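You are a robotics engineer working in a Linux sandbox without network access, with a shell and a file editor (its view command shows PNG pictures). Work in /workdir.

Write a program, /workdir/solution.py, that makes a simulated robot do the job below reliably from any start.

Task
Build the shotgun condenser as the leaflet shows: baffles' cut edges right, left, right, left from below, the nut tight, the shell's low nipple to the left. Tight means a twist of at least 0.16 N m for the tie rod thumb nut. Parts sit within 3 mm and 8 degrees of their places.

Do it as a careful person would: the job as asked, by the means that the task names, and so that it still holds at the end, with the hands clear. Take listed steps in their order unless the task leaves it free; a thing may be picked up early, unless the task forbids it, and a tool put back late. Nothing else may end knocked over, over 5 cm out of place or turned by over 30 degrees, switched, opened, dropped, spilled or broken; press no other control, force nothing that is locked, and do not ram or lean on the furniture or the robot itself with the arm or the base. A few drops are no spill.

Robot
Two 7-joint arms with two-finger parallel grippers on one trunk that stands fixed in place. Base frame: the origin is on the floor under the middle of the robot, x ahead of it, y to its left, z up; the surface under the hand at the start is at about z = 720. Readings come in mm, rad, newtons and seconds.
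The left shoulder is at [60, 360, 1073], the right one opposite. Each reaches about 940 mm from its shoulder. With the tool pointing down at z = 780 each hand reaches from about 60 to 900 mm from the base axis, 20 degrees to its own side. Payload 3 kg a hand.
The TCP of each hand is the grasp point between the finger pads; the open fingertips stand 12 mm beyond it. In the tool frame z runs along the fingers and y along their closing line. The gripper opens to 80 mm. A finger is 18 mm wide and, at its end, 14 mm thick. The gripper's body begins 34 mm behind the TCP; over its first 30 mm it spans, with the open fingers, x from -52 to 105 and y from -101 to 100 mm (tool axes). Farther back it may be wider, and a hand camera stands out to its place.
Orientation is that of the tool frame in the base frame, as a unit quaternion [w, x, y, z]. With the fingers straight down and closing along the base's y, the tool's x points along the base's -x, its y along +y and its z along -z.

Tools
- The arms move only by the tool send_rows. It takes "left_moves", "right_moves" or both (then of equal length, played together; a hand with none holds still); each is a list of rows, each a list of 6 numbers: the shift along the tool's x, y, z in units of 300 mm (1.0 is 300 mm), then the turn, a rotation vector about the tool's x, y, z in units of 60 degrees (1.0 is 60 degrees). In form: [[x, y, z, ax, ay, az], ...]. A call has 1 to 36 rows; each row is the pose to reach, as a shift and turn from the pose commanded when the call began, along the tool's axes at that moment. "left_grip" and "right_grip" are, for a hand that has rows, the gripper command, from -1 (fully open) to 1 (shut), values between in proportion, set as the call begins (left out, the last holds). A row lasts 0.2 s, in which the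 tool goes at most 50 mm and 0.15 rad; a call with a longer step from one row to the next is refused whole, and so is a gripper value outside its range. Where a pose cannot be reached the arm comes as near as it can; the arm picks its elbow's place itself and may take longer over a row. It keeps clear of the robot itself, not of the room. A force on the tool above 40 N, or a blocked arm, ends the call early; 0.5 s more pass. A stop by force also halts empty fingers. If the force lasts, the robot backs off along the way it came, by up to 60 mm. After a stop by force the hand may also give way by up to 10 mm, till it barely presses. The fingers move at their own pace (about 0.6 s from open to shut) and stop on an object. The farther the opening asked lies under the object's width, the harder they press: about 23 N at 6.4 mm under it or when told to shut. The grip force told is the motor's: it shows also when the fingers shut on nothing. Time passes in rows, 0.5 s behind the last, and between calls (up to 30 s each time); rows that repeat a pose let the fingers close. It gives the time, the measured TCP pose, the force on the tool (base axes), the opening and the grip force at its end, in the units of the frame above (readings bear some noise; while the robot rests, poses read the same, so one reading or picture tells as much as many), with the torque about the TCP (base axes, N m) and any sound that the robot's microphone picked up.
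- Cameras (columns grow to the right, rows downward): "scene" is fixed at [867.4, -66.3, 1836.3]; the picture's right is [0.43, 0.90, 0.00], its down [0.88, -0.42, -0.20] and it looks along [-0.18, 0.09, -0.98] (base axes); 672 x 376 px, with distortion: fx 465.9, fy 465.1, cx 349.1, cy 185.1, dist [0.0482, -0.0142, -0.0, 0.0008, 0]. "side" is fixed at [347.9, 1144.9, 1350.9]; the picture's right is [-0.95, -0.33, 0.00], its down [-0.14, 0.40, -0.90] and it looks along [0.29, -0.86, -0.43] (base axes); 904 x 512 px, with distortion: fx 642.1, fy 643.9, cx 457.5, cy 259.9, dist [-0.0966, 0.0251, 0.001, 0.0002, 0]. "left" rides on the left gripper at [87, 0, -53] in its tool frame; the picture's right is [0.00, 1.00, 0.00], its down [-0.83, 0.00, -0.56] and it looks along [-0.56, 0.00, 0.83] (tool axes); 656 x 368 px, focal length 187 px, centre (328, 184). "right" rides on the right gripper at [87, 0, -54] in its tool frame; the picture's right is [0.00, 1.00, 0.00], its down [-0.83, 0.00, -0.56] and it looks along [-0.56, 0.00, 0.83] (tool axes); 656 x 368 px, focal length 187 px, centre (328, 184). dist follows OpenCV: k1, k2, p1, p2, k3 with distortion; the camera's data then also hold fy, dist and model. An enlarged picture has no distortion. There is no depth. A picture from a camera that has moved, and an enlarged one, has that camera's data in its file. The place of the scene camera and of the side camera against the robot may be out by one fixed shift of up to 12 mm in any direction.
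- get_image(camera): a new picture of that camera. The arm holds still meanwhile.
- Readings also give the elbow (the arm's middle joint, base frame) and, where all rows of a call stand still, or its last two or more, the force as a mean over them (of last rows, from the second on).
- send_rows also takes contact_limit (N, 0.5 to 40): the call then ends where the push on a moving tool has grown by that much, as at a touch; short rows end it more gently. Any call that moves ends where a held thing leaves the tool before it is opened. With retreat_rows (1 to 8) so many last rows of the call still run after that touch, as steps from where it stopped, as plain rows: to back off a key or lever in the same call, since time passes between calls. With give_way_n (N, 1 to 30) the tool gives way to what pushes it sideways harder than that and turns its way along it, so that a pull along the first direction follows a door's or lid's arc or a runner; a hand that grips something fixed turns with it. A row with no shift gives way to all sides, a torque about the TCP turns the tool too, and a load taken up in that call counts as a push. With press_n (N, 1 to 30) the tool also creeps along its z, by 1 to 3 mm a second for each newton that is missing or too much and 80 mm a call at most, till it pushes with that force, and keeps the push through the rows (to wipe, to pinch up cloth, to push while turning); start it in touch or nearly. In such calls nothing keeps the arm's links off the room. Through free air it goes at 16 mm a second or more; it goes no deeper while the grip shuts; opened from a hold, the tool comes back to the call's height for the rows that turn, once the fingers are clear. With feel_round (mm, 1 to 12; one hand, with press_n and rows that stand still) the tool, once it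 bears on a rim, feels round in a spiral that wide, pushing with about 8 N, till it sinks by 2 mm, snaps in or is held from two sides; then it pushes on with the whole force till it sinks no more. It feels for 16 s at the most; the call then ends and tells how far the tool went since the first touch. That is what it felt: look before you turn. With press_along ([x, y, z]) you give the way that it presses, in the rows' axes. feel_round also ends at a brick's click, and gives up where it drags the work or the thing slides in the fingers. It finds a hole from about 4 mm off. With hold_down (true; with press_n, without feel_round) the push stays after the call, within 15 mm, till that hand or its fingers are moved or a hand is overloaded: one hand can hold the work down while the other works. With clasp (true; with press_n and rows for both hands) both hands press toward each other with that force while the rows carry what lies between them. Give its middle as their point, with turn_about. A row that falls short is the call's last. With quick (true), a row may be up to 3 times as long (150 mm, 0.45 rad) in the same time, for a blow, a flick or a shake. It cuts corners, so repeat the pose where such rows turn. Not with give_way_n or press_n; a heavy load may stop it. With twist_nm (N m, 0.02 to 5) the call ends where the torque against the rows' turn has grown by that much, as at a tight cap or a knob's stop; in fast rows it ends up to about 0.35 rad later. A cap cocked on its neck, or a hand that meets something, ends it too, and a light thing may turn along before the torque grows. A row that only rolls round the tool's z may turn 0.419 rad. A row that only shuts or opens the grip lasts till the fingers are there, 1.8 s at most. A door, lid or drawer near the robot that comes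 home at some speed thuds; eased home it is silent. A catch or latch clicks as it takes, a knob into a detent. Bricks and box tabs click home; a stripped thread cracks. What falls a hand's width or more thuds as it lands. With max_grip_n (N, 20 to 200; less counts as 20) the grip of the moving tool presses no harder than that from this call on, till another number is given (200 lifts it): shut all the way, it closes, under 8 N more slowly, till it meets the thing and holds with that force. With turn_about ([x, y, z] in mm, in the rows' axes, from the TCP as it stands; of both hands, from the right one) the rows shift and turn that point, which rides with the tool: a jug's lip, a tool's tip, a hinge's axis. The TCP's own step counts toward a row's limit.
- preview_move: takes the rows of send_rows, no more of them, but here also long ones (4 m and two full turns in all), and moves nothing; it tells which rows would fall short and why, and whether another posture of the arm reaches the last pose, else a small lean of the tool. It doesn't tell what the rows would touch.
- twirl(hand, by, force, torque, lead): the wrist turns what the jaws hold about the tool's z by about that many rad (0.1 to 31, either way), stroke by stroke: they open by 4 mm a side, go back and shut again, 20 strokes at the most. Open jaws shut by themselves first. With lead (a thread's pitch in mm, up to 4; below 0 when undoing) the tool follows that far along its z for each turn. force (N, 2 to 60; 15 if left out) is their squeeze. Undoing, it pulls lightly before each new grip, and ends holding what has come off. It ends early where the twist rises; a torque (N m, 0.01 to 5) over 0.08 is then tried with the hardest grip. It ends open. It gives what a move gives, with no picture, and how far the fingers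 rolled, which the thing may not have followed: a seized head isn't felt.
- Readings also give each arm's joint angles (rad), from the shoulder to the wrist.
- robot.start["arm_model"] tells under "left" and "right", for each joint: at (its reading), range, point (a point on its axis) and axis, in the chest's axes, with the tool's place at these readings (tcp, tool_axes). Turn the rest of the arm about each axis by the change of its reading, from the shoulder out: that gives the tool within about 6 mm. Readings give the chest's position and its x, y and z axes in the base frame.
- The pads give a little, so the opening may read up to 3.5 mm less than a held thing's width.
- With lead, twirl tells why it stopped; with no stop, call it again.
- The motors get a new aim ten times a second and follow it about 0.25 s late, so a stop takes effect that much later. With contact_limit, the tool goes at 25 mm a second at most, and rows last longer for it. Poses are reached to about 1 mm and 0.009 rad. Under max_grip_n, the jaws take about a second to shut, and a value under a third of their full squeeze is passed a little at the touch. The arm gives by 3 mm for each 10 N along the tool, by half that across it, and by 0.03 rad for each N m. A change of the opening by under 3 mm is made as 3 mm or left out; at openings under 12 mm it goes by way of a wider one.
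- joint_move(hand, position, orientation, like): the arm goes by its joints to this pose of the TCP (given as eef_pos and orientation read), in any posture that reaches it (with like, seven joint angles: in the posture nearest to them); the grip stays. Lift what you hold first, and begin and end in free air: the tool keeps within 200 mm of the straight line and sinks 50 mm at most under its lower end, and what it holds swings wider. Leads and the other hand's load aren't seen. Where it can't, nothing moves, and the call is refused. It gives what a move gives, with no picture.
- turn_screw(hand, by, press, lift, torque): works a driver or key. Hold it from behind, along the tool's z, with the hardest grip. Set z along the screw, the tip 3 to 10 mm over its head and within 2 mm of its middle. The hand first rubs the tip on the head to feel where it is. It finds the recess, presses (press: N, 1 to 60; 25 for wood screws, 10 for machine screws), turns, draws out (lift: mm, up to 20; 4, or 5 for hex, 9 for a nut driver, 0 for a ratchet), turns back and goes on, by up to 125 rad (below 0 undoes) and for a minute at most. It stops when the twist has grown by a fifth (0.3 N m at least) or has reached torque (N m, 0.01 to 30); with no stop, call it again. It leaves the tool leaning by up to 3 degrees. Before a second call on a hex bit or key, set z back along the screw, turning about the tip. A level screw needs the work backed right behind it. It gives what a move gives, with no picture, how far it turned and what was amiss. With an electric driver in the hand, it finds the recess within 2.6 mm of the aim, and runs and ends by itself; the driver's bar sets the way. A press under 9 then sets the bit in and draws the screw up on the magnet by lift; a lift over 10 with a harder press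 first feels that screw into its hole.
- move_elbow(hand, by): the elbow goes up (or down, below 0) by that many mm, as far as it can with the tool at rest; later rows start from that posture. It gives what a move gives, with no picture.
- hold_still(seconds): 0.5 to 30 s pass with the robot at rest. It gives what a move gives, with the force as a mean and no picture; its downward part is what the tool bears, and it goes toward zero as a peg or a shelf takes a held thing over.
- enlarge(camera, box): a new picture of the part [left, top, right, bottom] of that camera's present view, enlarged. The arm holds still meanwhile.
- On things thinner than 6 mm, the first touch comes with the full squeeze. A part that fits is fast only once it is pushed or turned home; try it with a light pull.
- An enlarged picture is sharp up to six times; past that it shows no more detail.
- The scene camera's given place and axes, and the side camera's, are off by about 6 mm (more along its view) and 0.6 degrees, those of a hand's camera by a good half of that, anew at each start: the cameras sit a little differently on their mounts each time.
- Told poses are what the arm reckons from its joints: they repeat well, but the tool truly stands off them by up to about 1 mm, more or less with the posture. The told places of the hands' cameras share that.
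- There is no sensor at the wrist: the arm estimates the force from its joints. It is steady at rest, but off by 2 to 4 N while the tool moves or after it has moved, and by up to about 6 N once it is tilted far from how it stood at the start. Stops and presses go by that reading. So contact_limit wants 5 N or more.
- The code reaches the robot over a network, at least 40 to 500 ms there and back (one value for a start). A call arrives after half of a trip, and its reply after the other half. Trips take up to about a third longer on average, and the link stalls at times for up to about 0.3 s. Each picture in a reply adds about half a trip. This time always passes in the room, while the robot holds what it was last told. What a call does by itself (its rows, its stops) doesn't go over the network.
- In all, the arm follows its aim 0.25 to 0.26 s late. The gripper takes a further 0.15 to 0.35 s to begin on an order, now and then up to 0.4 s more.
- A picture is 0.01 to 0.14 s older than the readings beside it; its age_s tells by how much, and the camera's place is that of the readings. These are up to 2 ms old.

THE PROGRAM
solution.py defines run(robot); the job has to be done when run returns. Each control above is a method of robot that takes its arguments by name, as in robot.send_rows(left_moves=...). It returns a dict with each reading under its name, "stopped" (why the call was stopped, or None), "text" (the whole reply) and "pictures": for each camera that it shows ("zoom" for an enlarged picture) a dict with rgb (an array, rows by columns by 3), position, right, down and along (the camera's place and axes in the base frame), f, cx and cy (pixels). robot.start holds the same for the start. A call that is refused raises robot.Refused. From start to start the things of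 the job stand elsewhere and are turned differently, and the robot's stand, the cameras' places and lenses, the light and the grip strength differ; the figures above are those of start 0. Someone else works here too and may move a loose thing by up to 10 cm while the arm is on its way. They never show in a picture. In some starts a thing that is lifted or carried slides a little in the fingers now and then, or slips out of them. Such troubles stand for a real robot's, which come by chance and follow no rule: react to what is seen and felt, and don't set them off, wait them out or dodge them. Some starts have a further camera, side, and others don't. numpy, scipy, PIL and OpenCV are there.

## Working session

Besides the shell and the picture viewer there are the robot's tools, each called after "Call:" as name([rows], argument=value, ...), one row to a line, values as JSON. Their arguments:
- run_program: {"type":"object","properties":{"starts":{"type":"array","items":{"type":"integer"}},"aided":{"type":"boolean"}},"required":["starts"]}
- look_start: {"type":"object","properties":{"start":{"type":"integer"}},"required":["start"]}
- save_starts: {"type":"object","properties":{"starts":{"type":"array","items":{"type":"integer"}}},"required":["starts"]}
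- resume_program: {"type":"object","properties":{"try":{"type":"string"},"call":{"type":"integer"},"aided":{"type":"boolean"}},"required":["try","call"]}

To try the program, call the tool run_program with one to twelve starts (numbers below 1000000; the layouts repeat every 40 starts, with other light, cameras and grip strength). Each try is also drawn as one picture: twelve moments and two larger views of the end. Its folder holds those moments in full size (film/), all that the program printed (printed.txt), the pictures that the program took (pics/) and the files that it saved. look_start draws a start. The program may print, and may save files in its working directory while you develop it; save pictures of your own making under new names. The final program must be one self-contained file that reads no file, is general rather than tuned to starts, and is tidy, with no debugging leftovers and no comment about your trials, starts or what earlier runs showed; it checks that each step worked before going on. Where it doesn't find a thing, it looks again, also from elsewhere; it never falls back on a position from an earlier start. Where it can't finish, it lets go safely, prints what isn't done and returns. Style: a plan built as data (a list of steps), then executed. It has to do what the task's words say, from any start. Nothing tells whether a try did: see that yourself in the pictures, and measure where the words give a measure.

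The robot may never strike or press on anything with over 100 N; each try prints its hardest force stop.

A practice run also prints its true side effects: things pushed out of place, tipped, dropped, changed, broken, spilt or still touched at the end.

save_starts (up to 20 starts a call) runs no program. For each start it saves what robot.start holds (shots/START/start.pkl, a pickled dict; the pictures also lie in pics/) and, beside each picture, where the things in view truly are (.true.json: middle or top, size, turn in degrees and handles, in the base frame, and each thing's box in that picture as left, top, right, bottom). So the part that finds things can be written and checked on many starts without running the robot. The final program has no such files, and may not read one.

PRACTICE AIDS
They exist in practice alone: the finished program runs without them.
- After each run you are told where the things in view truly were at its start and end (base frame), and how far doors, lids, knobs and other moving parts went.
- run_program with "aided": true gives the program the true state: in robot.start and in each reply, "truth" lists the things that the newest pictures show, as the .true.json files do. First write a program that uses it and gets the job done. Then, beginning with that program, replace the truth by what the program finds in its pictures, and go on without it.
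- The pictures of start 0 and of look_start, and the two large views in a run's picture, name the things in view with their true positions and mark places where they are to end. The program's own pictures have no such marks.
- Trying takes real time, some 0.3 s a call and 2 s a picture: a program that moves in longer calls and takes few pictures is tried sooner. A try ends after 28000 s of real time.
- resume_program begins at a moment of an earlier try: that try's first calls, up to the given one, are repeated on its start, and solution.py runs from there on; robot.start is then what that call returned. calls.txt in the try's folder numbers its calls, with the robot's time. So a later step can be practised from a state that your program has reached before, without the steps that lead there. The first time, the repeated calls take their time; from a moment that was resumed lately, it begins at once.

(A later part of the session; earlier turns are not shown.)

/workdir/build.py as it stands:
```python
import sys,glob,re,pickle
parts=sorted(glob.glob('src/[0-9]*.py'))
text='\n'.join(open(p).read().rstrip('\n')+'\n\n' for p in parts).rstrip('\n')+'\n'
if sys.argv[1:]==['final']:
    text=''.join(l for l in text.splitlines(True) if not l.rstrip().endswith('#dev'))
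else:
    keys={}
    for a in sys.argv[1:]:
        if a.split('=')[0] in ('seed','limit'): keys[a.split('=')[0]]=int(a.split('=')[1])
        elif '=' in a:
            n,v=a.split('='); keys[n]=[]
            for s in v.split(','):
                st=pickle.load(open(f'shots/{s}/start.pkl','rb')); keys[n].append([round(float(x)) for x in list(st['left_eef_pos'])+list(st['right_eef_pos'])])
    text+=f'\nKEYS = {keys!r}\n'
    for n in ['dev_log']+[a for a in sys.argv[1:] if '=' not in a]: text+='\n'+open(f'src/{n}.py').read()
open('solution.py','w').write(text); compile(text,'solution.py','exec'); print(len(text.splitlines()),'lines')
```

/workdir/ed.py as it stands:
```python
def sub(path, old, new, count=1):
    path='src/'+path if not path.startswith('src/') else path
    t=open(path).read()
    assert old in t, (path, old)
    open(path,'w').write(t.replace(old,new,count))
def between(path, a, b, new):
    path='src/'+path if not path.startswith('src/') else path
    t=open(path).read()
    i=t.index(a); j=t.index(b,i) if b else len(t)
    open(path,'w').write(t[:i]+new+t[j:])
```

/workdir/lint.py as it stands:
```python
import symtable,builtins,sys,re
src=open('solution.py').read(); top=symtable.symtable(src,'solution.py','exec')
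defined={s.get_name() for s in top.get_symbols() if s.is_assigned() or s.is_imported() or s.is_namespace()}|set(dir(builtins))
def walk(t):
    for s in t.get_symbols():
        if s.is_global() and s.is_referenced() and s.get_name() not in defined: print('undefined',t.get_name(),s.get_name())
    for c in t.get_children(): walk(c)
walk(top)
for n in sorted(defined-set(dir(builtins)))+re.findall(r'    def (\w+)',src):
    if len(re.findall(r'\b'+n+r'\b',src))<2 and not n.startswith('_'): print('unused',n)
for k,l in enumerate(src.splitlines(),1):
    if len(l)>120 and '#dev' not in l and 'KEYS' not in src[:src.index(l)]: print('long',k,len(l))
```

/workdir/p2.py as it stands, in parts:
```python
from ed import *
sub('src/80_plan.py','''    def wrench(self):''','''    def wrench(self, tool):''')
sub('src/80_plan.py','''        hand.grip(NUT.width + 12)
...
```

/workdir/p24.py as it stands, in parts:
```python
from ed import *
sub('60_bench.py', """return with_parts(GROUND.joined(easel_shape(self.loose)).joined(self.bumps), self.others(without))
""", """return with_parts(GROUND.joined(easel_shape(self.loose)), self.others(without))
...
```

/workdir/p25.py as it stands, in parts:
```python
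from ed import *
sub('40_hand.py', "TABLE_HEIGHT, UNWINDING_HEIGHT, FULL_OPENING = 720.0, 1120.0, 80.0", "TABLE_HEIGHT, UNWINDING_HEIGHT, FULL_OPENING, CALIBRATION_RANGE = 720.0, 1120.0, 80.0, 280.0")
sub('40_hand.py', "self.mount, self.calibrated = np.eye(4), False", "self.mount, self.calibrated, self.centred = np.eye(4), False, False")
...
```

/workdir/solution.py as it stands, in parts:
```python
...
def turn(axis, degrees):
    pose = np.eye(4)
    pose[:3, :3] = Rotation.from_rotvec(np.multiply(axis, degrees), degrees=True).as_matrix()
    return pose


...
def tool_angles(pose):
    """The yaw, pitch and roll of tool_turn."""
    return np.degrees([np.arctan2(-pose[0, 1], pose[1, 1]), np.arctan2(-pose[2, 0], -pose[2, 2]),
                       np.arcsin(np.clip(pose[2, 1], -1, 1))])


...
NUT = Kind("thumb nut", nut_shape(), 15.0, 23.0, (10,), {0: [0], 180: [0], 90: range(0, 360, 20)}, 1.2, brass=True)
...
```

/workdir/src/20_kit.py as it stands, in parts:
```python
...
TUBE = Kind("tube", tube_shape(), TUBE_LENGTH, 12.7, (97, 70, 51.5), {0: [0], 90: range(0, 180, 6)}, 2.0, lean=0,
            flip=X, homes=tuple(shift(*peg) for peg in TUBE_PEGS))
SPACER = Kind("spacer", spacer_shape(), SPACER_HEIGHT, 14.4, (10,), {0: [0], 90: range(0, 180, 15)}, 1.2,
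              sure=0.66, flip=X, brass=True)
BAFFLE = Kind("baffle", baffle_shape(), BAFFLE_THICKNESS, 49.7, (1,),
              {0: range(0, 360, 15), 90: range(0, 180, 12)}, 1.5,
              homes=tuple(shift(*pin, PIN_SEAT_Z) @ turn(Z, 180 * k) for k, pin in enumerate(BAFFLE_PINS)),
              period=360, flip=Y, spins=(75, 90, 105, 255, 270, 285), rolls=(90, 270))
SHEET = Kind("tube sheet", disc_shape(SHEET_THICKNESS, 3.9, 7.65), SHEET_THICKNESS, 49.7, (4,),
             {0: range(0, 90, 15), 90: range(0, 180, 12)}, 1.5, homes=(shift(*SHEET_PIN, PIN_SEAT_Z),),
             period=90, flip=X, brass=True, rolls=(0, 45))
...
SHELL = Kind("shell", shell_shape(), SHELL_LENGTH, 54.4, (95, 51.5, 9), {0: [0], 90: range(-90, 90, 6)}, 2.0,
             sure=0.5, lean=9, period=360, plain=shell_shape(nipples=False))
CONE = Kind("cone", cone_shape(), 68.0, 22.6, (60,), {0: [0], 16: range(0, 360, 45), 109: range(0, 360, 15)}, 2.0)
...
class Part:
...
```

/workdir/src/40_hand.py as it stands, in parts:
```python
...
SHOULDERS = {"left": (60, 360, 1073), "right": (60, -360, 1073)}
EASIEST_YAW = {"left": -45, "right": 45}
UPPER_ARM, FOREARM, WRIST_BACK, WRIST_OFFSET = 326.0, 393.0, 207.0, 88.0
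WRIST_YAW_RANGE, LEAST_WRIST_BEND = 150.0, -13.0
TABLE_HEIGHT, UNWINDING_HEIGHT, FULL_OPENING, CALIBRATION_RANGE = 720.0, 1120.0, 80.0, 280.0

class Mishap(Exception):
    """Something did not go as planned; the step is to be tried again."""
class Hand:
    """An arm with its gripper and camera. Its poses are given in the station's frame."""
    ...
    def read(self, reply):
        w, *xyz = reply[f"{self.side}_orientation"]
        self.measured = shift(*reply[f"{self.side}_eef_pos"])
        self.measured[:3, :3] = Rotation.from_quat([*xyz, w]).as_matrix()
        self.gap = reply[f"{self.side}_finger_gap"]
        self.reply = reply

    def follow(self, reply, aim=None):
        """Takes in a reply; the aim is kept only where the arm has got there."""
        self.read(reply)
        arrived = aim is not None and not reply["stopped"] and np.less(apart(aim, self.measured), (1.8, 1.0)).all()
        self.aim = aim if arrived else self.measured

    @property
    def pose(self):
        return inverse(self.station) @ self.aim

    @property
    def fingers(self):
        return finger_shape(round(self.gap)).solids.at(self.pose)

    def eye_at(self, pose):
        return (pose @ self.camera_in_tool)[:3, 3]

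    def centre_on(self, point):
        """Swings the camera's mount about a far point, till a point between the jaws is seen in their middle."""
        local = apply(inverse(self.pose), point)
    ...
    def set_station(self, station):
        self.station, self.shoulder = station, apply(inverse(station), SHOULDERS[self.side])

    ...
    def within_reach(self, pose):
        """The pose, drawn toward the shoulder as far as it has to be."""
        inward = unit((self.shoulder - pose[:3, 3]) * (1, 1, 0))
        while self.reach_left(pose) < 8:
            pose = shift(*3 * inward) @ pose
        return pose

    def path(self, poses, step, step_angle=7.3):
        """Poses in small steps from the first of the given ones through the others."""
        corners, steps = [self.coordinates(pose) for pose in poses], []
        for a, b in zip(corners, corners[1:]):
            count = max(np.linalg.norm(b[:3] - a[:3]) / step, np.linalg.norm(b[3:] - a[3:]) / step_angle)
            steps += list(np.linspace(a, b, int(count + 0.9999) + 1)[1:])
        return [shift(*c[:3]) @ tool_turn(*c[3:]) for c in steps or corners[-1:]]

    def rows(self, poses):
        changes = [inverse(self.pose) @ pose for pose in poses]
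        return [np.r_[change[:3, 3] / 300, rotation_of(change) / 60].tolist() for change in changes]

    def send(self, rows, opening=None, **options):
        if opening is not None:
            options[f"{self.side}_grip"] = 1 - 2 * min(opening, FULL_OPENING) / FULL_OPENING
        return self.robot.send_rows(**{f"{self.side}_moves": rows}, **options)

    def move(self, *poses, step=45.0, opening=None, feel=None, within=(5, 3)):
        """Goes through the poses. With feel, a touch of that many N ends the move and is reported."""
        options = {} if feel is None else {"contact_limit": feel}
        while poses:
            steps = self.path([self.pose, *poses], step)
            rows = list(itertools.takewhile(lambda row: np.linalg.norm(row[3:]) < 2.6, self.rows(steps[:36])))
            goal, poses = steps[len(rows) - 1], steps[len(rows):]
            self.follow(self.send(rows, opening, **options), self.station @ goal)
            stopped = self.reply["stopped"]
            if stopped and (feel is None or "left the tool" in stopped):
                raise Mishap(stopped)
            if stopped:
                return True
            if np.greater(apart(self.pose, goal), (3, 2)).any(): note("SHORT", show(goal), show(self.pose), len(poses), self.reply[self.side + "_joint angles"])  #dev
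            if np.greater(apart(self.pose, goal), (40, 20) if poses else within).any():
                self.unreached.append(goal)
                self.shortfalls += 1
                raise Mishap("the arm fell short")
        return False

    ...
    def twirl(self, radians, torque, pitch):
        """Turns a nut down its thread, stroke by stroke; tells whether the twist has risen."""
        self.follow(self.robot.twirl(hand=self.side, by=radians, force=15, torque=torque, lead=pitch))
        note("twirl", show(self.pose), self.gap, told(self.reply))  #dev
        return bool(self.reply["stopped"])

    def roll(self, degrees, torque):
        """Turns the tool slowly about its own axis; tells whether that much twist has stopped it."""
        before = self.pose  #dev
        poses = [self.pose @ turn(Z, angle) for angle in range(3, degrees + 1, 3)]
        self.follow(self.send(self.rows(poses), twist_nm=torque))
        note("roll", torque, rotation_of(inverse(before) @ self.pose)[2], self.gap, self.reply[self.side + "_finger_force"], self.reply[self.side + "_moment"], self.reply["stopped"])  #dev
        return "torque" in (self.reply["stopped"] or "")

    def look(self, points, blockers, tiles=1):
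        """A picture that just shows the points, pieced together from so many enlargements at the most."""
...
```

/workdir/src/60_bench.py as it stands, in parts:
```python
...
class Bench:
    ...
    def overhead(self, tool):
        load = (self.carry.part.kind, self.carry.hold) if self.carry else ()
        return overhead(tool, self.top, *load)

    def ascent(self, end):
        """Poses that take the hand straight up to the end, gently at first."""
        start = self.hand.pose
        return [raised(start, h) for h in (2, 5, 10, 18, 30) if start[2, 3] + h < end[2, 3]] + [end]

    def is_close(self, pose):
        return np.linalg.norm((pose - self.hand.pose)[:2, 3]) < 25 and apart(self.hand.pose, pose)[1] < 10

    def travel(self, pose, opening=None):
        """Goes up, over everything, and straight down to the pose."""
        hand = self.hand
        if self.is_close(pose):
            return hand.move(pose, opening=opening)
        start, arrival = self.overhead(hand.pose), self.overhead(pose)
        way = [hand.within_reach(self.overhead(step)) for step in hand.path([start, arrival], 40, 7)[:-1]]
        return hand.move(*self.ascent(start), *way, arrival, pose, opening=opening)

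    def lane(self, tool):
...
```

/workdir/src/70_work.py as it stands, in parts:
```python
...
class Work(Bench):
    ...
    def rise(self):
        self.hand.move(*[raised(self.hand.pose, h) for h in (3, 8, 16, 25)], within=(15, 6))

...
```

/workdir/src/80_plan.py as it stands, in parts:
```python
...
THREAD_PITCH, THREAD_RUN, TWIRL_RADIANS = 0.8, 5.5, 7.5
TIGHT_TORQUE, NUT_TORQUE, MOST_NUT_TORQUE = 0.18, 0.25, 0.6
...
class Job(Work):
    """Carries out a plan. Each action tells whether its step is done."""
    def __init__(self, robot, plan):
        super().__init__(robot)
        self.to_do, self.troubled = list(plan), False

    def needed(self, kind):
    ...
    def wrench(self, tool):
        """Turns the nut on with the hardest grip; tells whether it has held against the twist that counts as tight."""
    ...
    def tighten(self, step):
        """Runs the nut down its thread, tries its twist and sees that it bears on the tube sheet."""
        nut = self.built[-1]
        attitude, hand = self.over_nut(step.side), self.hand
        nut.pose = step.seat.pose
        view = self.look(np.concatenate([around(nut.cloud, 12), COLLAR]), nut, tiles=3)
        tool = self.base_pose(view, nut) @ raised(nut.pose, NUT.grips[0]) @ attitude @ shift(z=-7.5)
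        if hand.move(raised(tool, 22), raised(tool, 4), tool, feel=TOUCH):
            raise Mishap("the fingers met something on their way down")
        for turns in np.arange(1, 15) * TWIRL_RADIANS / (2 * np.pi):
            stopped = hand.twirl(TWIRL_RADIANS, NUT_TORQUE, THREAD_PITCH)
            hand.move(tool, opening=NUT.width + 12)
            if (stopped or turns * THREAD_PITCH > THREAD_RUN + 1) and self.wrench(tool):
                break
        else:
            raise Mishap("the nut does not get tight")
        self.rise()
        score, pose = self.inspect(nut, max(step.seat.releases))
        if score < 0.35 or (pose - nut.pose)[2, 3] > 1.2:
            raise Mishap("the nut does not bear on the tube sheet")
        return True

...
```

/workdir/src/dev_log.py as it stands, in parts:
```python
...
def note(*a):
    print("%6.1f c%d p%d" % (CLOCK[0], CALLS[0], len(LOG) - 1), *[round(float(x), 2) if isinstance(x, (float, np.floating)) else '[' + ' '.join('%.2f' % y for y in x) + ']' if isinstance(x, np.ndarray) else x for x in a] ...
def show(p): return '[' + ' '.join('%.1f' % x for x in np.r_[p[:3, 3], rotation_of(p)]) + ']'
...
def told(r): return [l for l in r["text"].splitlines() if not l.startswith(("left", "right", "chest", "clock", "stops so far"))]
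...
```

View /workdir/v/a.png

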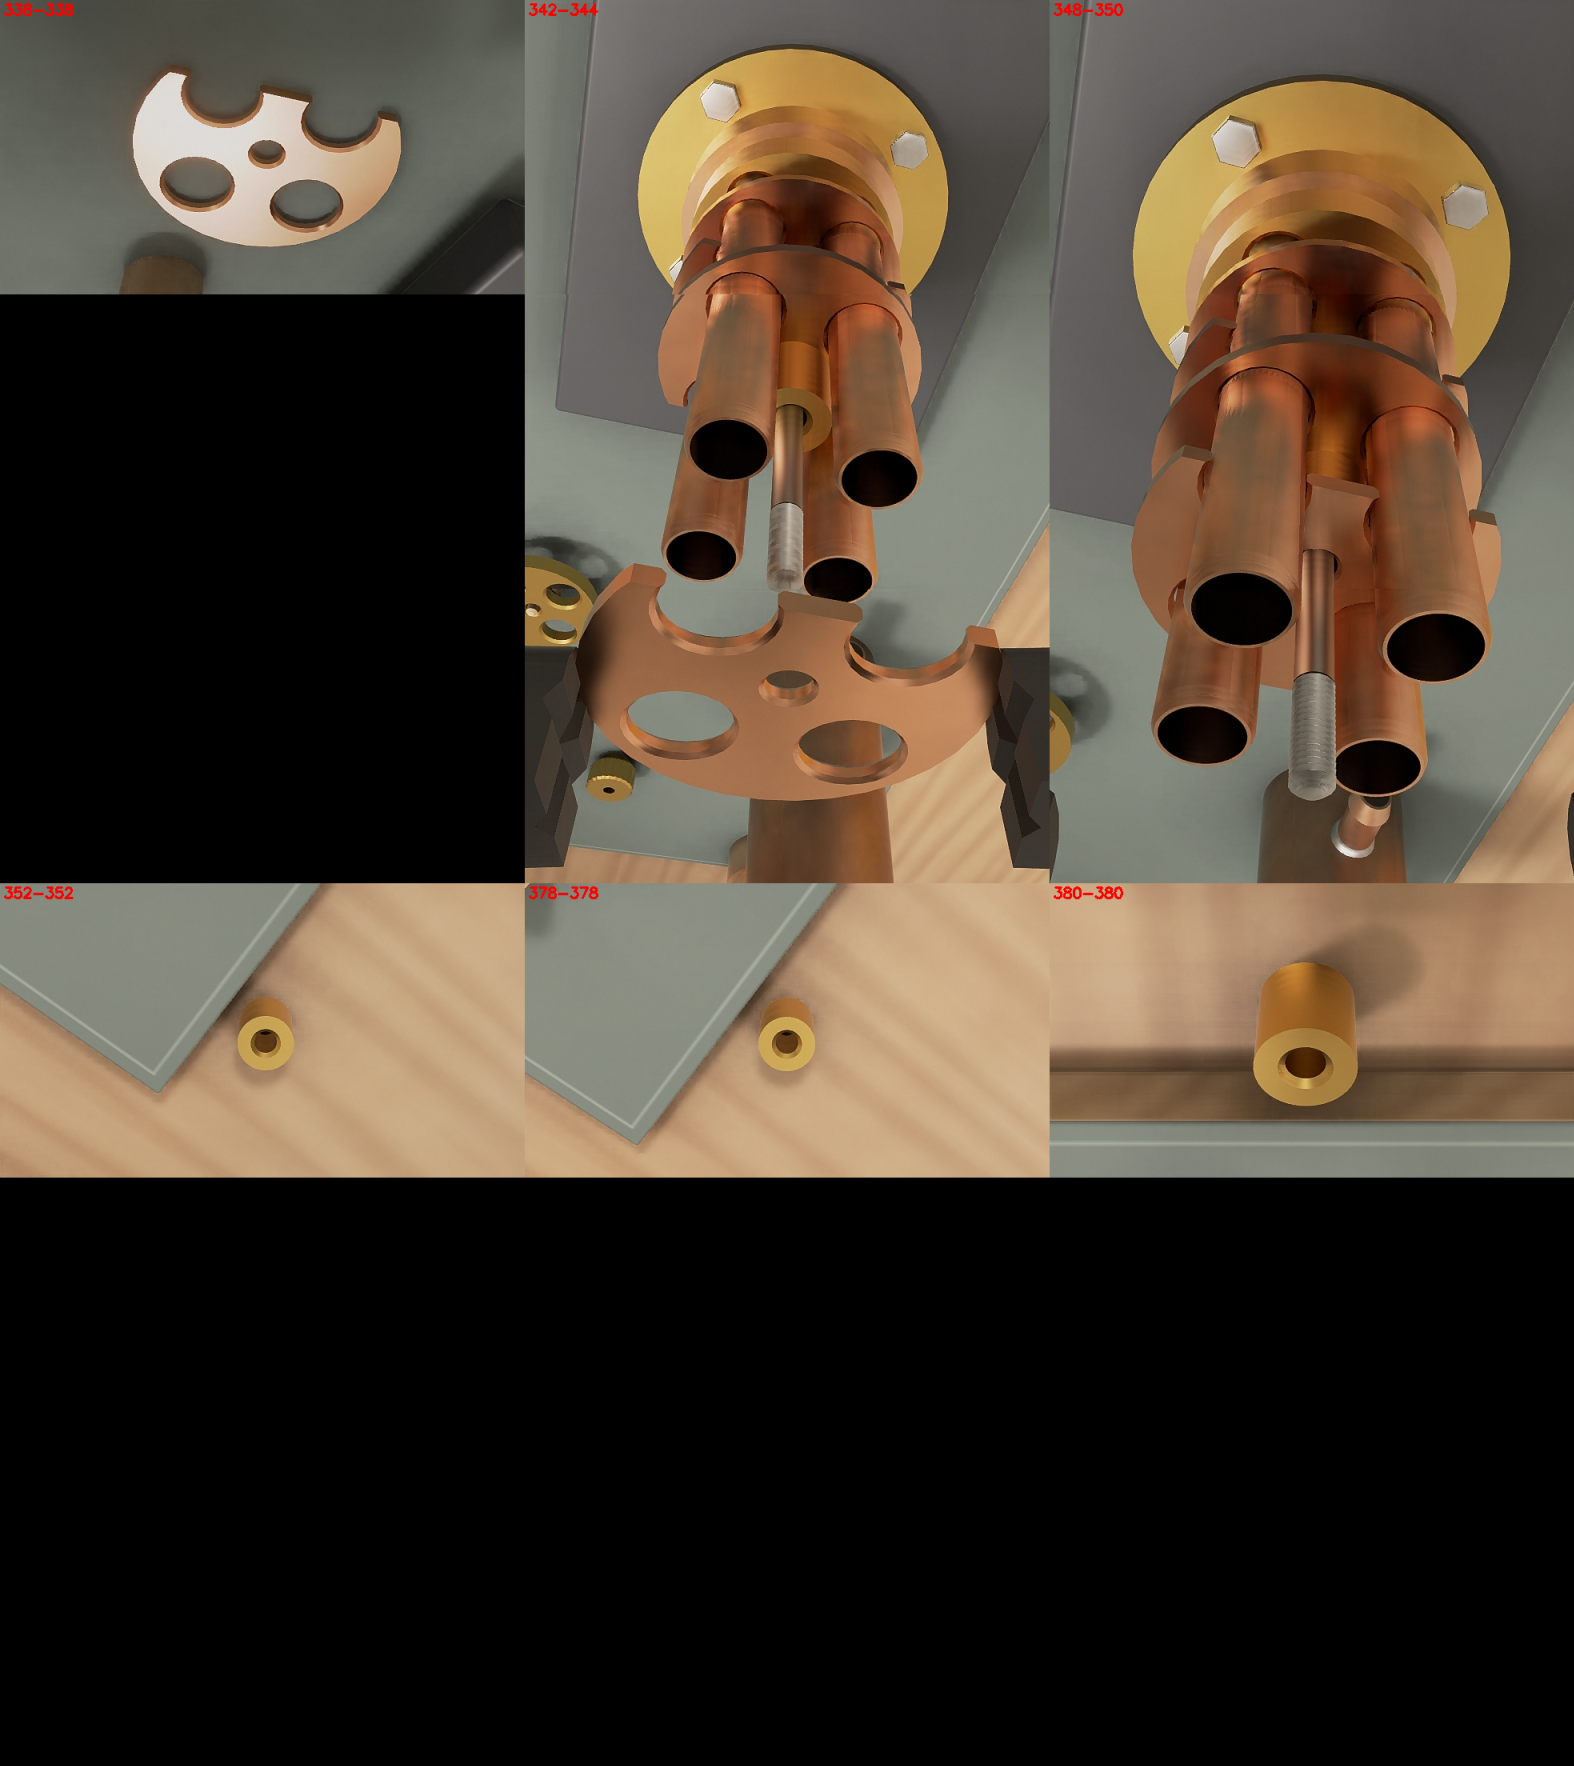

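```bash
cd /workdir && python3 - <<'E'
from ed import sub
sub('60_bench.py','''        """Goes up, over everything, and straight down to the pose."""
        hand = self.hand
        if self.is_close(pose):
            return hand.move(pose, opening=opening)
        start, arrival = self.overhead(hand.pose), self.overhead(pose)
        way = [hand.within_reach(self.overhead(step)) for step in hand.path([start, arrival], 40, 7)[:-1]]
        return hand.move(*self.ascent(start), *way, arrival, pose, opening=opening)
''','''        """Goes up, over everything, and straight down to the pose; the opening changes only once the hand is up."""
        hand = self.hand
        if self.is_close(pose):
            return hand.move(pose, opening=opening)
        start, arrival = self.overhead(hand.pose), self.overhead(pose)
        if opening is not None and (start - hand.pose)[2, 3] > 3:
            hand.move(*self.ascent(start), within=ROUGHLY)
        way = [hand.within_reach(self.overhead(step)) for step in hand.path([start, arrival], 40, 7)[:-1]]
        return hand.move(*self.ascent(start), *way, arrival, pose, opening=opening)
''')
sub('40_hand.py','''EASIEST_YAW = {"left": -45, "right": 45}
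''','''EASIEST_YAW = {"left": -45, "right": 45}
ROLL_SENSE = {"left": -1, "right": 1}
CLOSELY, ROUGHLY = (5, 3), (40, 20)
''')
sub('40_hand.py','feel=None, within=(5, 3)):','feel=None, within=CLOSELY):')
sub('40_hand.py','(40, 20) if poses else within','ROUGHLY if poses else within')
sub('40_hand.py','''    def eye_at(self, pose):''','''    @property
    def wrist_roll(self):
        """How far the last joint has turned the tool about its own axis, in degrees."""
        return ROLL_SENSE[self.side] * np.degrees(self.reply[f"{self.side}_joint angles"][-1])

    def eye_at(self, pose):''')
sub('40_hand.py','''        """Turns a nut down its thread, stroke by stroke; tells whether the twist has risen."""
        self.follow(self.robot.twirl(hand=self.side, by=radians, force=15, torque=torque, lead=pitch))
        note("twirl", show(self.pose), self.gap, told(self.reply))  #dev
        return bool(self.reply["stopped"])
''','''        """Turns a nut down its thread, stroke by stroke; tells whether the twist has risen."""
        self.follow(self.robot.twirl(hand=self.side, by=radians, force=15, torque=torque, lead=pitch))
        note("twirl", show(self.pose), self.gap, told(self.reply))  #dev
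        return bool(self.reply["stopped"])

    def unroll(self, wrist_roll, opening):
        """Rolls the open hand about its own axis till the last joint is back near an angle."""
        for _ in range(5):
            angle = np.clip(wrist_roll - self.wrist_roll, -100, 100)
            note("unroll", wrist_roll, self.wrist_roll, tool_angles(self.pose), self.reply[self.side + "_joint angles"])  #dev
            if abs(angle) < 45:
                return
            self.follow(self.send(self.rows([self.pose @ turn(Z, a) for a in np.linspace(0, angle, 15)[1:]]), opening))
''')
sub('80_plan.py','''        self.to_do, self.troubled = list(plan), False
''','''        self.to_do, self.troubled, self.nut_turns = list(plan), False, 0.0
''')
sub('80_plan.py','''        for turns in np.arange(1, 15) * TWIRL_RADIANS / (2 * np.pi):
            stopped = hand.twirl(TWIRL_RADIANS, NUT_TORQUE, THREAD_PITCH)
            hand.move(tool, opening=NUT.width + 12)
            if (stopped or turns * THREAD_PITCH > THREAD_RUN + 1) and self.wrench(tool):
''','''        wrist_roll = hand.wrist_roll
        for _ in range(14):
            stopped = hand.twirl(TWIRL_RADIANS, NUT_TORQUE, THREAD_PITCH)
            self.nut_turns += TWIRL_RADIANS / (2 * np.pi)
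            hand.unroll(wrist_roll, NUT.width + 12)
            hand.move(tool, opening=NUT.width + 12)
            if (stopped or self.nut_turns * THREAD_PITCH > THREAD_RUN + 1) and self.wrench(tool):
''')
E
cat > src/resume_nut.py <<'E'
_init = Job.__init__
E
rm src/resume_nut.py
grep -n "HEADROOM" src/*.py | head; grep -n "def lowest_point" -A5 src/*.py; python3 build.py final && python3 lint.py; awk 'length>120' solution.py; diff bak/final_024.py solution.py
```

```text
src/50_holds.py:8:HEADROOM, RELEASE_GAP, SHOVE_GAP = 14.0, 6.0, 8.0
src/50_holds.py:31:    return raised(tool, max(0.0, top + HEADROOM - lowest))
src/50_holds.py:22:def lowest_point(tool):
src/50_holds.py-23-    return apply(tool, hand_shape(40).cloud)[:, 2].min()
src/50_holds.py-24-
src/50_holds.py-25-
src/50_holds.py-26-def overhead(tool, top, kind=None, hold=None):
src/50_holds.py-27-    """The tool's pose raised till the hand and what it holds pass over the given top."""
2140 lines
undefined top self
undefined top part
893a894,895
> ROLL_SENSE = {"left": -1, "right": 1}
> CLOSELY, ROUGHLY = (5, 3), (40, 20)
937a940,944
>     @property
>     def wrist_roll(self):
>         """How far the last joint has turned the tool about its own axis, in degrees."""
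>         return ROLL_SENSE[self.side] * np.degrees(self.reply[f"{self.side}_joint angles"][-1])
> 
1008c1015
<     def move(self, *poses, step=45.0, opening=None, feel=None, within=(5, 3)):
---
>     def move(self, *poses, step=45.0, opening=None, feel=None, within=CLOSELY):
1021c1028
<             if np.greater(apart(self.pose, goal), (40, 20) if poses else within).any():
---
>             if np.greater(apart(self.pose, goal), ROUGHLY if poses else within).any():
1056a1064,1071
>     def unroll(self, wrist_roll, opening):
>         """Rolls the open hand about its own axis till the last joint is back near an angle."""
>         for _ in range(5):
>             angle = np.clip(wrist_roll - self.wrist_roll, -100, 100)
>             if abs(angle) < 45:
>                 return
>             self.follow(self.send(self.rows([self.pose @ turn(Z, a) for a in np.linspace(0, angle, 15)[1:]]), opening))
> 
1444c1459
<         """Goes up, over everything, and straight down to the pose."""
---
>         """Goes up, over everything, and straight down to the pose; the opening changes only once the hand is up."""
1448a1464,1465
>         if opening is not None and (start - hand.pose)[2, 3] > 3:
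>             hand.move(*self.ascent(start), within=ROUGHLY)
2007c2024
<         self.to_do, self.troubled = list(plan), False
---
>         self.to_do, self.troubled, self.nut_turns = list(plan), False, 0.0
2076c2093,2094
<         for turns in np.arange(1, 15) * TWIRL_RADIANS / (2 * np.pi):
---
>         wrist_roll = hand.wrist_roll
>         for _ in range(14):
2077a2096,2097
>             self.nut_turns += TWIRL_RADIANS / (2 * np.pi)
>             hand.unroll(wrist_roll, NUT.width + 12)
2079c2099
<             if (stopped or turns * THREAD_PITCH > THREAD_RUN + 1) and self.wrench(tool):
---
>             if (stopped or self.nut_turns * THREAD_PITCH > THREAD_RUN + 1) and self.wrench(tool):
```

```bash
cd /workdir && python3 - <<'E'
from ed import sub
sub('40_hand.py','''for a in np.linspace(0, angle, 15)[1:]]), opening))
''','''for a in np.linspace(0, angle, 15)[1:]]), opening))
            if self.reply["stopped"]:
                raise Mishap(self.reply["stopped"])
''')
E
grep -n "STEP" runs/022_start63/notes.txt | tail -6; sed -n '/STEP thumb nut tight/,/STEP shell/p' runs/022_start63/notes.txt | cut -c1-200
```

```text
220: 480.4 c289 p107 STEP spacer 5
236: 512.9 c309 p112 STEP tube sheet
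254: 549.6 c328 p116 STEP thumb nut on the rod
267: 576.0 c344 p120 STEP thumb nut tight
296:1028.8 c393 p123 STEP shell, low nipple left
313:1082.5 c415 p128 STEP cone
 576.0 c344 p120 STEP thumb nut tight
 576.0 c344 p120 wall 1282.37 cpu 179.4
 585.2 c349 p121 base 0.74 [0.43 -0.31 -0.07] [-0.00 -0.03 0.10]
 617.8 c351 p121 TOLD twirl ['fingers rolled: 7.505', 'strokes: 4']
 617.8 c351 p121 twirl [0.4 0.7 155.2 132.3 118.5 1.5] 35.0 ['fingers rolled: 7.505', 'strokes: 4']
 651.0 c353 p121 twirl [0.1 0.1 155.3 132.4 118.6 1.5] 36.0 ['fingers rolled: 7.505', 'strokes: 4']
 683.7 c355 p121 twirl [-0.2 0.5 156.0 132.8 118.9 1.9] 36.0 ['fingers rolled: 7.505', 'strokes: 4']
 716.7 c357 p121 twirl [-0.1 0.7 156.7 131.9 119.1 1.2] 35.0 ['fingers rolled: 7.505', 'strokes: 4']
 749.2 c359 p121 twirl [-0.3 0.4 155.8 132.1 119.6 1.4] 35.7 ['fingers rolled: 7.505', 'strokes: 4']
 789.7 c361 p121 twirl [0.3 -1.8 157.5 131.3 119.8 0.5] 35.0 ['fingers rolled: 7.505', 'strokes: 5']
 835.8 c363 p121 twirl [0.4 0.6 157.7 -171.9 53.1 -3.7] 35.0 ['fingers rolled: 7.505', 'strokes: 6']
 838.7 c364 p121 SHORT [0.2 -0.0 156.7 92.5 153.3 -1.1] [-1.4 1.2 157.3 -167.7 -64.1 -0.5] 5 [0.414, 1.323, 0.182, 0.401, -0.187, 1.428, -1.922]
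 838.7 c364 p121 MISHAP the arm fell short
 845.6 c370 p122 base 0.75 [-0.29 0.02 0.19] [-0.03 -0.07 0.00]
 893.0 c372 p122 twirl [0.4 -1.0 157.4 131.1 121.6 1.0] 35.0 ['fingers rolled: 7.505', 'strokes: 6']
 930.0 c374 p122 twirl [-0.3 1.1 158.3 132.3 119.1 1.7] 35.0 ['fingers rolled: 7.505', 'strokes: 4']
 961.3 c376 p122 TOLD twirl ['stopped: the twist at the wrist rose to the torque asked for']
 961.3 c376 p122 STOP twirl the twist at the wrist rose to the torque asked for
 961.3 c376 p122 twirl [-0.9 0.4 158.0 167.1 65.1 2.3] 35.7 ['fingers rolled: 5.096', 'strokes: 4', 'stopped: the twist at the wrist rose to the torque asked for']
 968.4 c379 p122 roll 0.18 11.97 21.7 36.1 [-0.06, -0.08, -0.07] None
 975.3 c380 p122 roll 0.6 74.62 21.7 35.5 [-0.06, 0.04, 0.08] None
1010.7 c383 p122 STOP twirl the twist at the wrist rose to the torque asked for
1010.7 c383 p122 twirl [-0.4 0.8 156.5 147.2 101.3 1.7] 34.6 ['fingers rolled: 4.573', 'strokes: 4', 'stopped: the twist at the wrist rose to the torque asked for']
1016.2 c386 p122 TOLD send_rows ['stopped in row 2 (left hand): the torque grew by the amount asked; the commanded pose is now the measured one']
1016.2 c386 p122 STOP send_rows stopped in row 2 (left hand): the torque grew by the amount asked; the
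1016.2 c386 p122 roll 0.18 0.61 21.7 36.0 [0.09, 0.09, -0.07] stopped in row 2 (left hand): the torque grew by the amount asked; the commanded pose is now the measured one
1023.1 c387 p122 roll 0.6 74.74 22.0 35.6 [0.05, -0.05, -0.13] None
1028.8 c393 p123 base 0.75 [-0.12 -0.04 -0.11] [-0.00 -0.04 0.16]
1028.8 c393 p123 seat 0.74[-0.1 -0.1 -0.1 0.0 -0.3 -0.0] 0.74[-0.1 -0.1 -0.1 0.0 -0.3 -0.0]
1028.8 c393 p123 STEP shell, low nipple left
```

```bash
cd /workdir && cat > src/resume_roll.py <<'E'
KINDS_BY_NAME = {k.name: k for k in (TUBE, SPACER, BAFFLE, SHEET, NUT, SHELL, CONE)}
_init = Job.__init__
def _resumed(self, robot, plan):
    now = robot.start; first = pickle.load(open("/workdir/shots/23/start.pkl", "rb"))
    robot.start = first; _init(self, robot, plan); robot.start = now
    S = pickle.load(open("/workdir/runs/022_start63/states.pkl", "rb"))[344]
    now = robot.hold_still(seconds=0.5)
    for k, h in S["hands"].items():
        hand = self.hands[k]; hand.set_station(h["station"]); hand.mount, hand.calibrated, hand.camera_in_tool = h["mount"], h["calibrated"], h["camera_in_tool"]
        hand.read(now); hand.aim = hand.measured
    self.hand = hand = self.hands["left"]
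    self.loose = [Part(KINDS_BY_NAME[n], p) for n, p in S["loose"]]; self.built = [Part(KINDS_BY_NAME[n], p) for n, p in S["built"]]
    while self.to_do[0].name != S["step"]: self.to_do.pop(0)
    del self.to_do[2:]
    robot.start = first; globals()["T0"] = time.time()
    _send = Hand.send
    def send(s, rows, *a, **k):
        r = _send(s, rows, *a, **k); note("send", len(rows), told(r)); return r
    Hand.send = send
    hand.unroll(0.0, NUT.width + 12)
    self.nut_turns = 7 * 1.19
    self.rise()
Job.__init__ = _resumed
E
python3 build.py resume_roll
```

```text
2291 lines
```

Call:
resume_program(try="022_start63", call=363)

```text
start 63: the program ran to its end; ended at 1030 s after 56 calls; force stops 0; side effects: none; picture: runs/025_start63/film.png
truly, at the start (base frame, mm): vapour tube middle [865.0, 365.0, 783.0], turned -90.0 degrees; vapour tube middle [865.0, 305.0, 783.0], turned -90.0 degrees; vapour tube middle [865.0, 245.0, 783.0], turned -90.0 degrees; vapour tube middle [865.0, 185.0, 783.0], turned -90.0 degrees; brass spacer middle [684.0, 402.0, 739.0], turned -169.0 degrees; cut baffle middle [785.0, 386.0, 745.0], turned -90.0 degrees; brass spacer middle [677.0, 219.0, 739.0], turned 33.0 degrees; cut baffle middle [785.0, 295.0, 745.0], turned 90.0 degrees; brass spacer middle [641.0, 445.0, 727.0], turned 71.0 degrees; cut baffle middle [785.0, 226.0, 745.0], turned -90.0 degrees; brass spacer middle [689.0, 124.0, 739.0], turned -14.0 degrees; cut baffle middle [785.0, 135.0, 745.0], turned 90.0 degrees; brass spacer middle [683.0, 81.0, 739.0], turned -84.0 degrees; brass tube sheet middle [725.0, -185.0, 747.0], turned -90.0 degrees; condenser shell middle [801.0, -280.0, 784.0], turned 176.0 degrees; inlet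 cone middle [643.0, -290.0, 766.0], turned 4.0 degrees
truly, at the end (base frame, mm): vapour tube middle [796.0, 16.0, 820.0], turned -90.0 degrees; vapour tube middle [774.0, -6.0, 820.0], turned -60.0 degrees; vapour tube middle [774.0, 16.0, 820.0], turned -119.0 degrees; vapour tube middle [796.0, -6.0, 819.0], turned -119.0 degrees; brass spacer middle [785.0, 6.0, 805.0], turned -165.0 degrees; cut baffle middle [785.0, 11.0, 831.0], turned -90.0 degrees; brass spacer middle [785.0, 5.0, 787.0], turned 46.0 degrees; cut baffle middle [785.0, -1.0, 814.0], turned 89.0 degrees; brass spacer middle [785.0, 5.0, 857.0], turned -23.0 degrees; cut baffle middle [785.0, 11.0, 796.0], turned -89.0 degrees; brass spacer middle [785.0, 5.0, 822.0], turned 2.0 degrees; cut baffle middle [785.0, 0.0, 848.0], turned 89.0 degrees; brass spacer middle [785.0, 5.0, 840.0], turned -52.0 degrees; brass tube sheet middle [785.0, 6.0, 868.0], turned -3.0 degrees; condenser shell middle [785.0, 5.0, 820.0], turned -90.0 degrees; inlet cone middle [643.0, -290.0, 766.0], turned 4.0 degrees
Done.
```

```bash
cd /workdir; cut -c1-260 runs/025_start63/notes.txt | head -70; python3 build.py final && python3 lint.py; awk 'length>120' solution.py
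```

```text
 837.0 c1 p-1 unroll 0.0 181.51 [145.69 -2.27 -0.73] [0.283, 1.171, 0.417, 0.738, -0.41, 1.25, -3.168]
 840.4 c2 p-1 send 14 []
 840.4 c2 p-1 unroll 0.0 84.68 [-114.08 -0.22 2.12] [0.37, 1.152, 0.204, 0.726, -0.202, 1.239, -1.478]
 843.9 c3 p-1 send 14 []
 843.9 c3 p-1 unroll 0.0 2.81 [-29.42 2.22 0.49] [0.447, 1.14, 0.019, 0.738, -0.024, 1.227, -0.049]
 845.4 c4 p-1 send 4 []
 845.4 c4 p-1 DEV {'inject': False, 'high': False, 'unwind': False}
 845.4 c4 p-1 STEP thumb nut tight
 845.4 c4 p-1 wall 6.6 cpu 1.65
 846.5 c5 p-1 send 1 []
 846.5 c6 p-1 TOLD enlarge ['6.00 times; it has an f, cx and cy of its own']
 846.5 c8 p0 base 0.76 [-0.33 0.21 0.00] [-0.03 -0.11 -0.13]
 849.5 c9 p0 send 3 []
 884.5 c10 p0 TOLD twirl ['fingers rolled: 7.505', 'strokes: 4']
 884.5 c10 p0 twirl [-0.6 0.7 158.2 132.1 119.3 1.2] 35.0 ['fingers rolled: 7.505', 'strokes: 4']
 884.5 c10 p0 unroll -0.0 66.98 [-95.82 0.79 2.00] [0.38, 1.134, 0.169, 0.756, -0.161, 1.223, -1.169]
 888.0 c11 p0 send 14 []
 888.0 c11 p0 unroll -0.0 2.29 [-28.60 2.47 -0.06] [0.447, 1.117, 0.017, 0.778, -0.014, 1.204, -0.04]
 888.8 c12 p0 send 1 []
 890.1 c13 p0 send 1 []
 891.6 c14 p0 send 4 []
 891.6 c14 p0 roll 0.18 11.68 21.7 36.1 [-0.19, -0.02, 0.11] None
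 897.2 c15 p0 send 25 []
 897.2 c15 p0 roll 0.6 74.92 21.7 35.6 [0.09, -0.02, 0.09] None
 898.3 c16 p0 send 1 []
 901.4 c17 p0 send 12 []
 937.4 c18 p0 twirl [-1.2 1.3 157.1 -171.0 56.0 -4.3] 35.3 ['fingers rolled: 7.505', 'strokes: 5']
 937.4 c18 p0 unroll -0.0 182.6 [143.77 -2.58 -0.87] [0.26, 1.147, 0.44, 0.794, -0.431, 1.222, -3.187]
 941.0 c19 p0 send 14 []
 941.0 c19 p0 unroll -0.0 86.29 [-116.24 -0.08 2.41] [0.358, 1.121, 0.218, 0.791, -0.213, 1.208, -1.506]
 944.4 c20 p0 send 14 []
 944.4 c20 p0 unroll -0.0 3.32 [-29.78 2.50 0.33] [0.447, 1.105, 0.019, 0.805, -0.021, 1.192, -0.058]
 945.4 c21 p0 send 1 []
 946.7 c22 p0 send 1 []
 947.7 c23 p0 TOLD send_rows ['stopped in row 2 (left hand): the torque grew by the amount asked; the commanded pose is now the measured one']
 947.7 c23 p0 STOP send_rows stopped in row 2 (left hand): the torque grew by the amount asked; the
 947.7 c23 p0 send 4 ['stopped in row 2 (left hand): the torque grew by the amount asked; the commanded pose is now the measured one']
 947.7 c23 p0 roll 0.18 0.84 21.7 36.1 [-0.15, -0.01, -0.11] stopped in row 2 (left hand): the torque grew by the amount asked; the commanded pose is now the measured one
 955.4 c24 p0 send 25 []
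 955.4 c24 p0 roll 0.6 74.94 22.0 35.9 [-0.17, 0.19, 0.09] None
 957.0 c25 p0 send 1 []
 960.0 c26 p0 send 11 []
 961.5 c27 p0 send 4 []
 961.5 c30 p1 base 0.76 [0.30 -0.19 0.03] [0.00 -0.04 0.13]
 961.5 c30 p1 seat 0.80[0.1 -0.2 -0.3 -0.1 -0.4 -0.0] 0.80[0.1 -0.2 -0.3 -0.1 -0.4 -0.0]
 961.5 c30 p1 STEP shell, low nipple left
 961.5 c30 p1 wall 371.49 cpu 2.86
 961.5 c30 p1 choose 21.33 right [17.2 -285.4 0.0 0.0 -0.0 -94.1] pick [-64.00 8.00 0.00] hold [-0.50 -0.30 99.00] 8 open 66.4 drop [30.00 8.00 -0.00] [0.00 -0.00 36.00] seat 0
 976.5 c31 p1 send 16 []
 979.9 c32 p1 send 13 []
 979.9 c33 p2 confirm shell 0.78 [17.2 -285.4 0.0 0.0 -0.0 -94.1] -> [17.1 -285.1 0.0 0.0 -0.0 -95.1]
 985.3 c34 p2 send 3 []
 987.3 c35 p2 send 1 []
 987.3 c35 p2 gap 53.9 36.0
 987.3 c35 p2 convey [122, 126, 126, 126, 126, 126, 130, 148, 148, 224, 262, 266, 266, 266, 266]
 993.1 c36 p2 send 22 []
 993.1 c38 p3 fits 0.87[0.3 -0.6 -0.4 -0.4 0.2 0.7] 0.88[0.3 -0.6 -0.4 -0.3 0.2 1.3] 0.87[0.1 -0.7 -0.4 -0.3 0.4 1.5]
 993.1 c38 p3 fits 0.63[0.6 -1.6 -0.6 0.2 0.1 -0.7] 0.79[0.4 -2.2 -0.5 -0.0 0.2 0.4] 0.43[-7.8 -0.3 7.0 0.5 4.7 -1.8]
 993.1 c38 p3 fits 0.87[0.3 1.3 -0.4 -0.4 0.2 0.7] 0.89[0.3 1.3 -0.4 -0.3 0.2 1.2] 0.86[0.1 1.3 -0.5 -0.4 0.4 0.6]
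 993.1 c38 p3 centring 0.87
 993.1 c38 p3 CENTRE [0.01 0.37 3.75] [1.8 -5.3 -0.9 -0.3 0.1 0.1]
 993.1 c41 p4 fits 0.89[-0.0 0.0 -0.0 -0.0 -0.0 0.0] 0.89[-0.0 0.0 -0.0 -0.0 -0.0 0.0] 0.90[-0.2 0.0 -0.0 0.0 0.2 -0.0]
 993.1 c41 p4 base 0.86 [0.06 0.14 -0.17] [0.03 -0.02 -0.15]
 993.1 c41 p4 miss [-0.54 -0.61 18.96] [0.36 0.43 0.24]
1002.6 c42 p4 send 2 []
1002.6 c45 p5 fits 0.86[0.0 -0.0 0.0 0.0 0.0 -0.0] 0.86[0.0 -0.0 0.0 0.0 0.0 -0.0] 0.88[-0.2 0.0 0.0 0.0 0.3 -0.1]
1002.6 c45 p5 base 0.84 [-0.17 -0.37 -0.50] [0.02 -0.01 -0.15]
1002.6 c45 p5 miss [0.49 1.17 0.92] [0.13 -0.00 0.30]
1013.4 c46 p5 send 36 []
1018.5 c47 p5 send 22 []
2142 lines
undefined top self
undefined top part
```

```bash
cd /workdir && cp solution.py bak/final_026.py && cp -r src bak/src_026 && grep -c "#dev\|note(" solution.py; python3 -c "import ast;ast.parse(open('solution.py').read())"
```

```text
0
```

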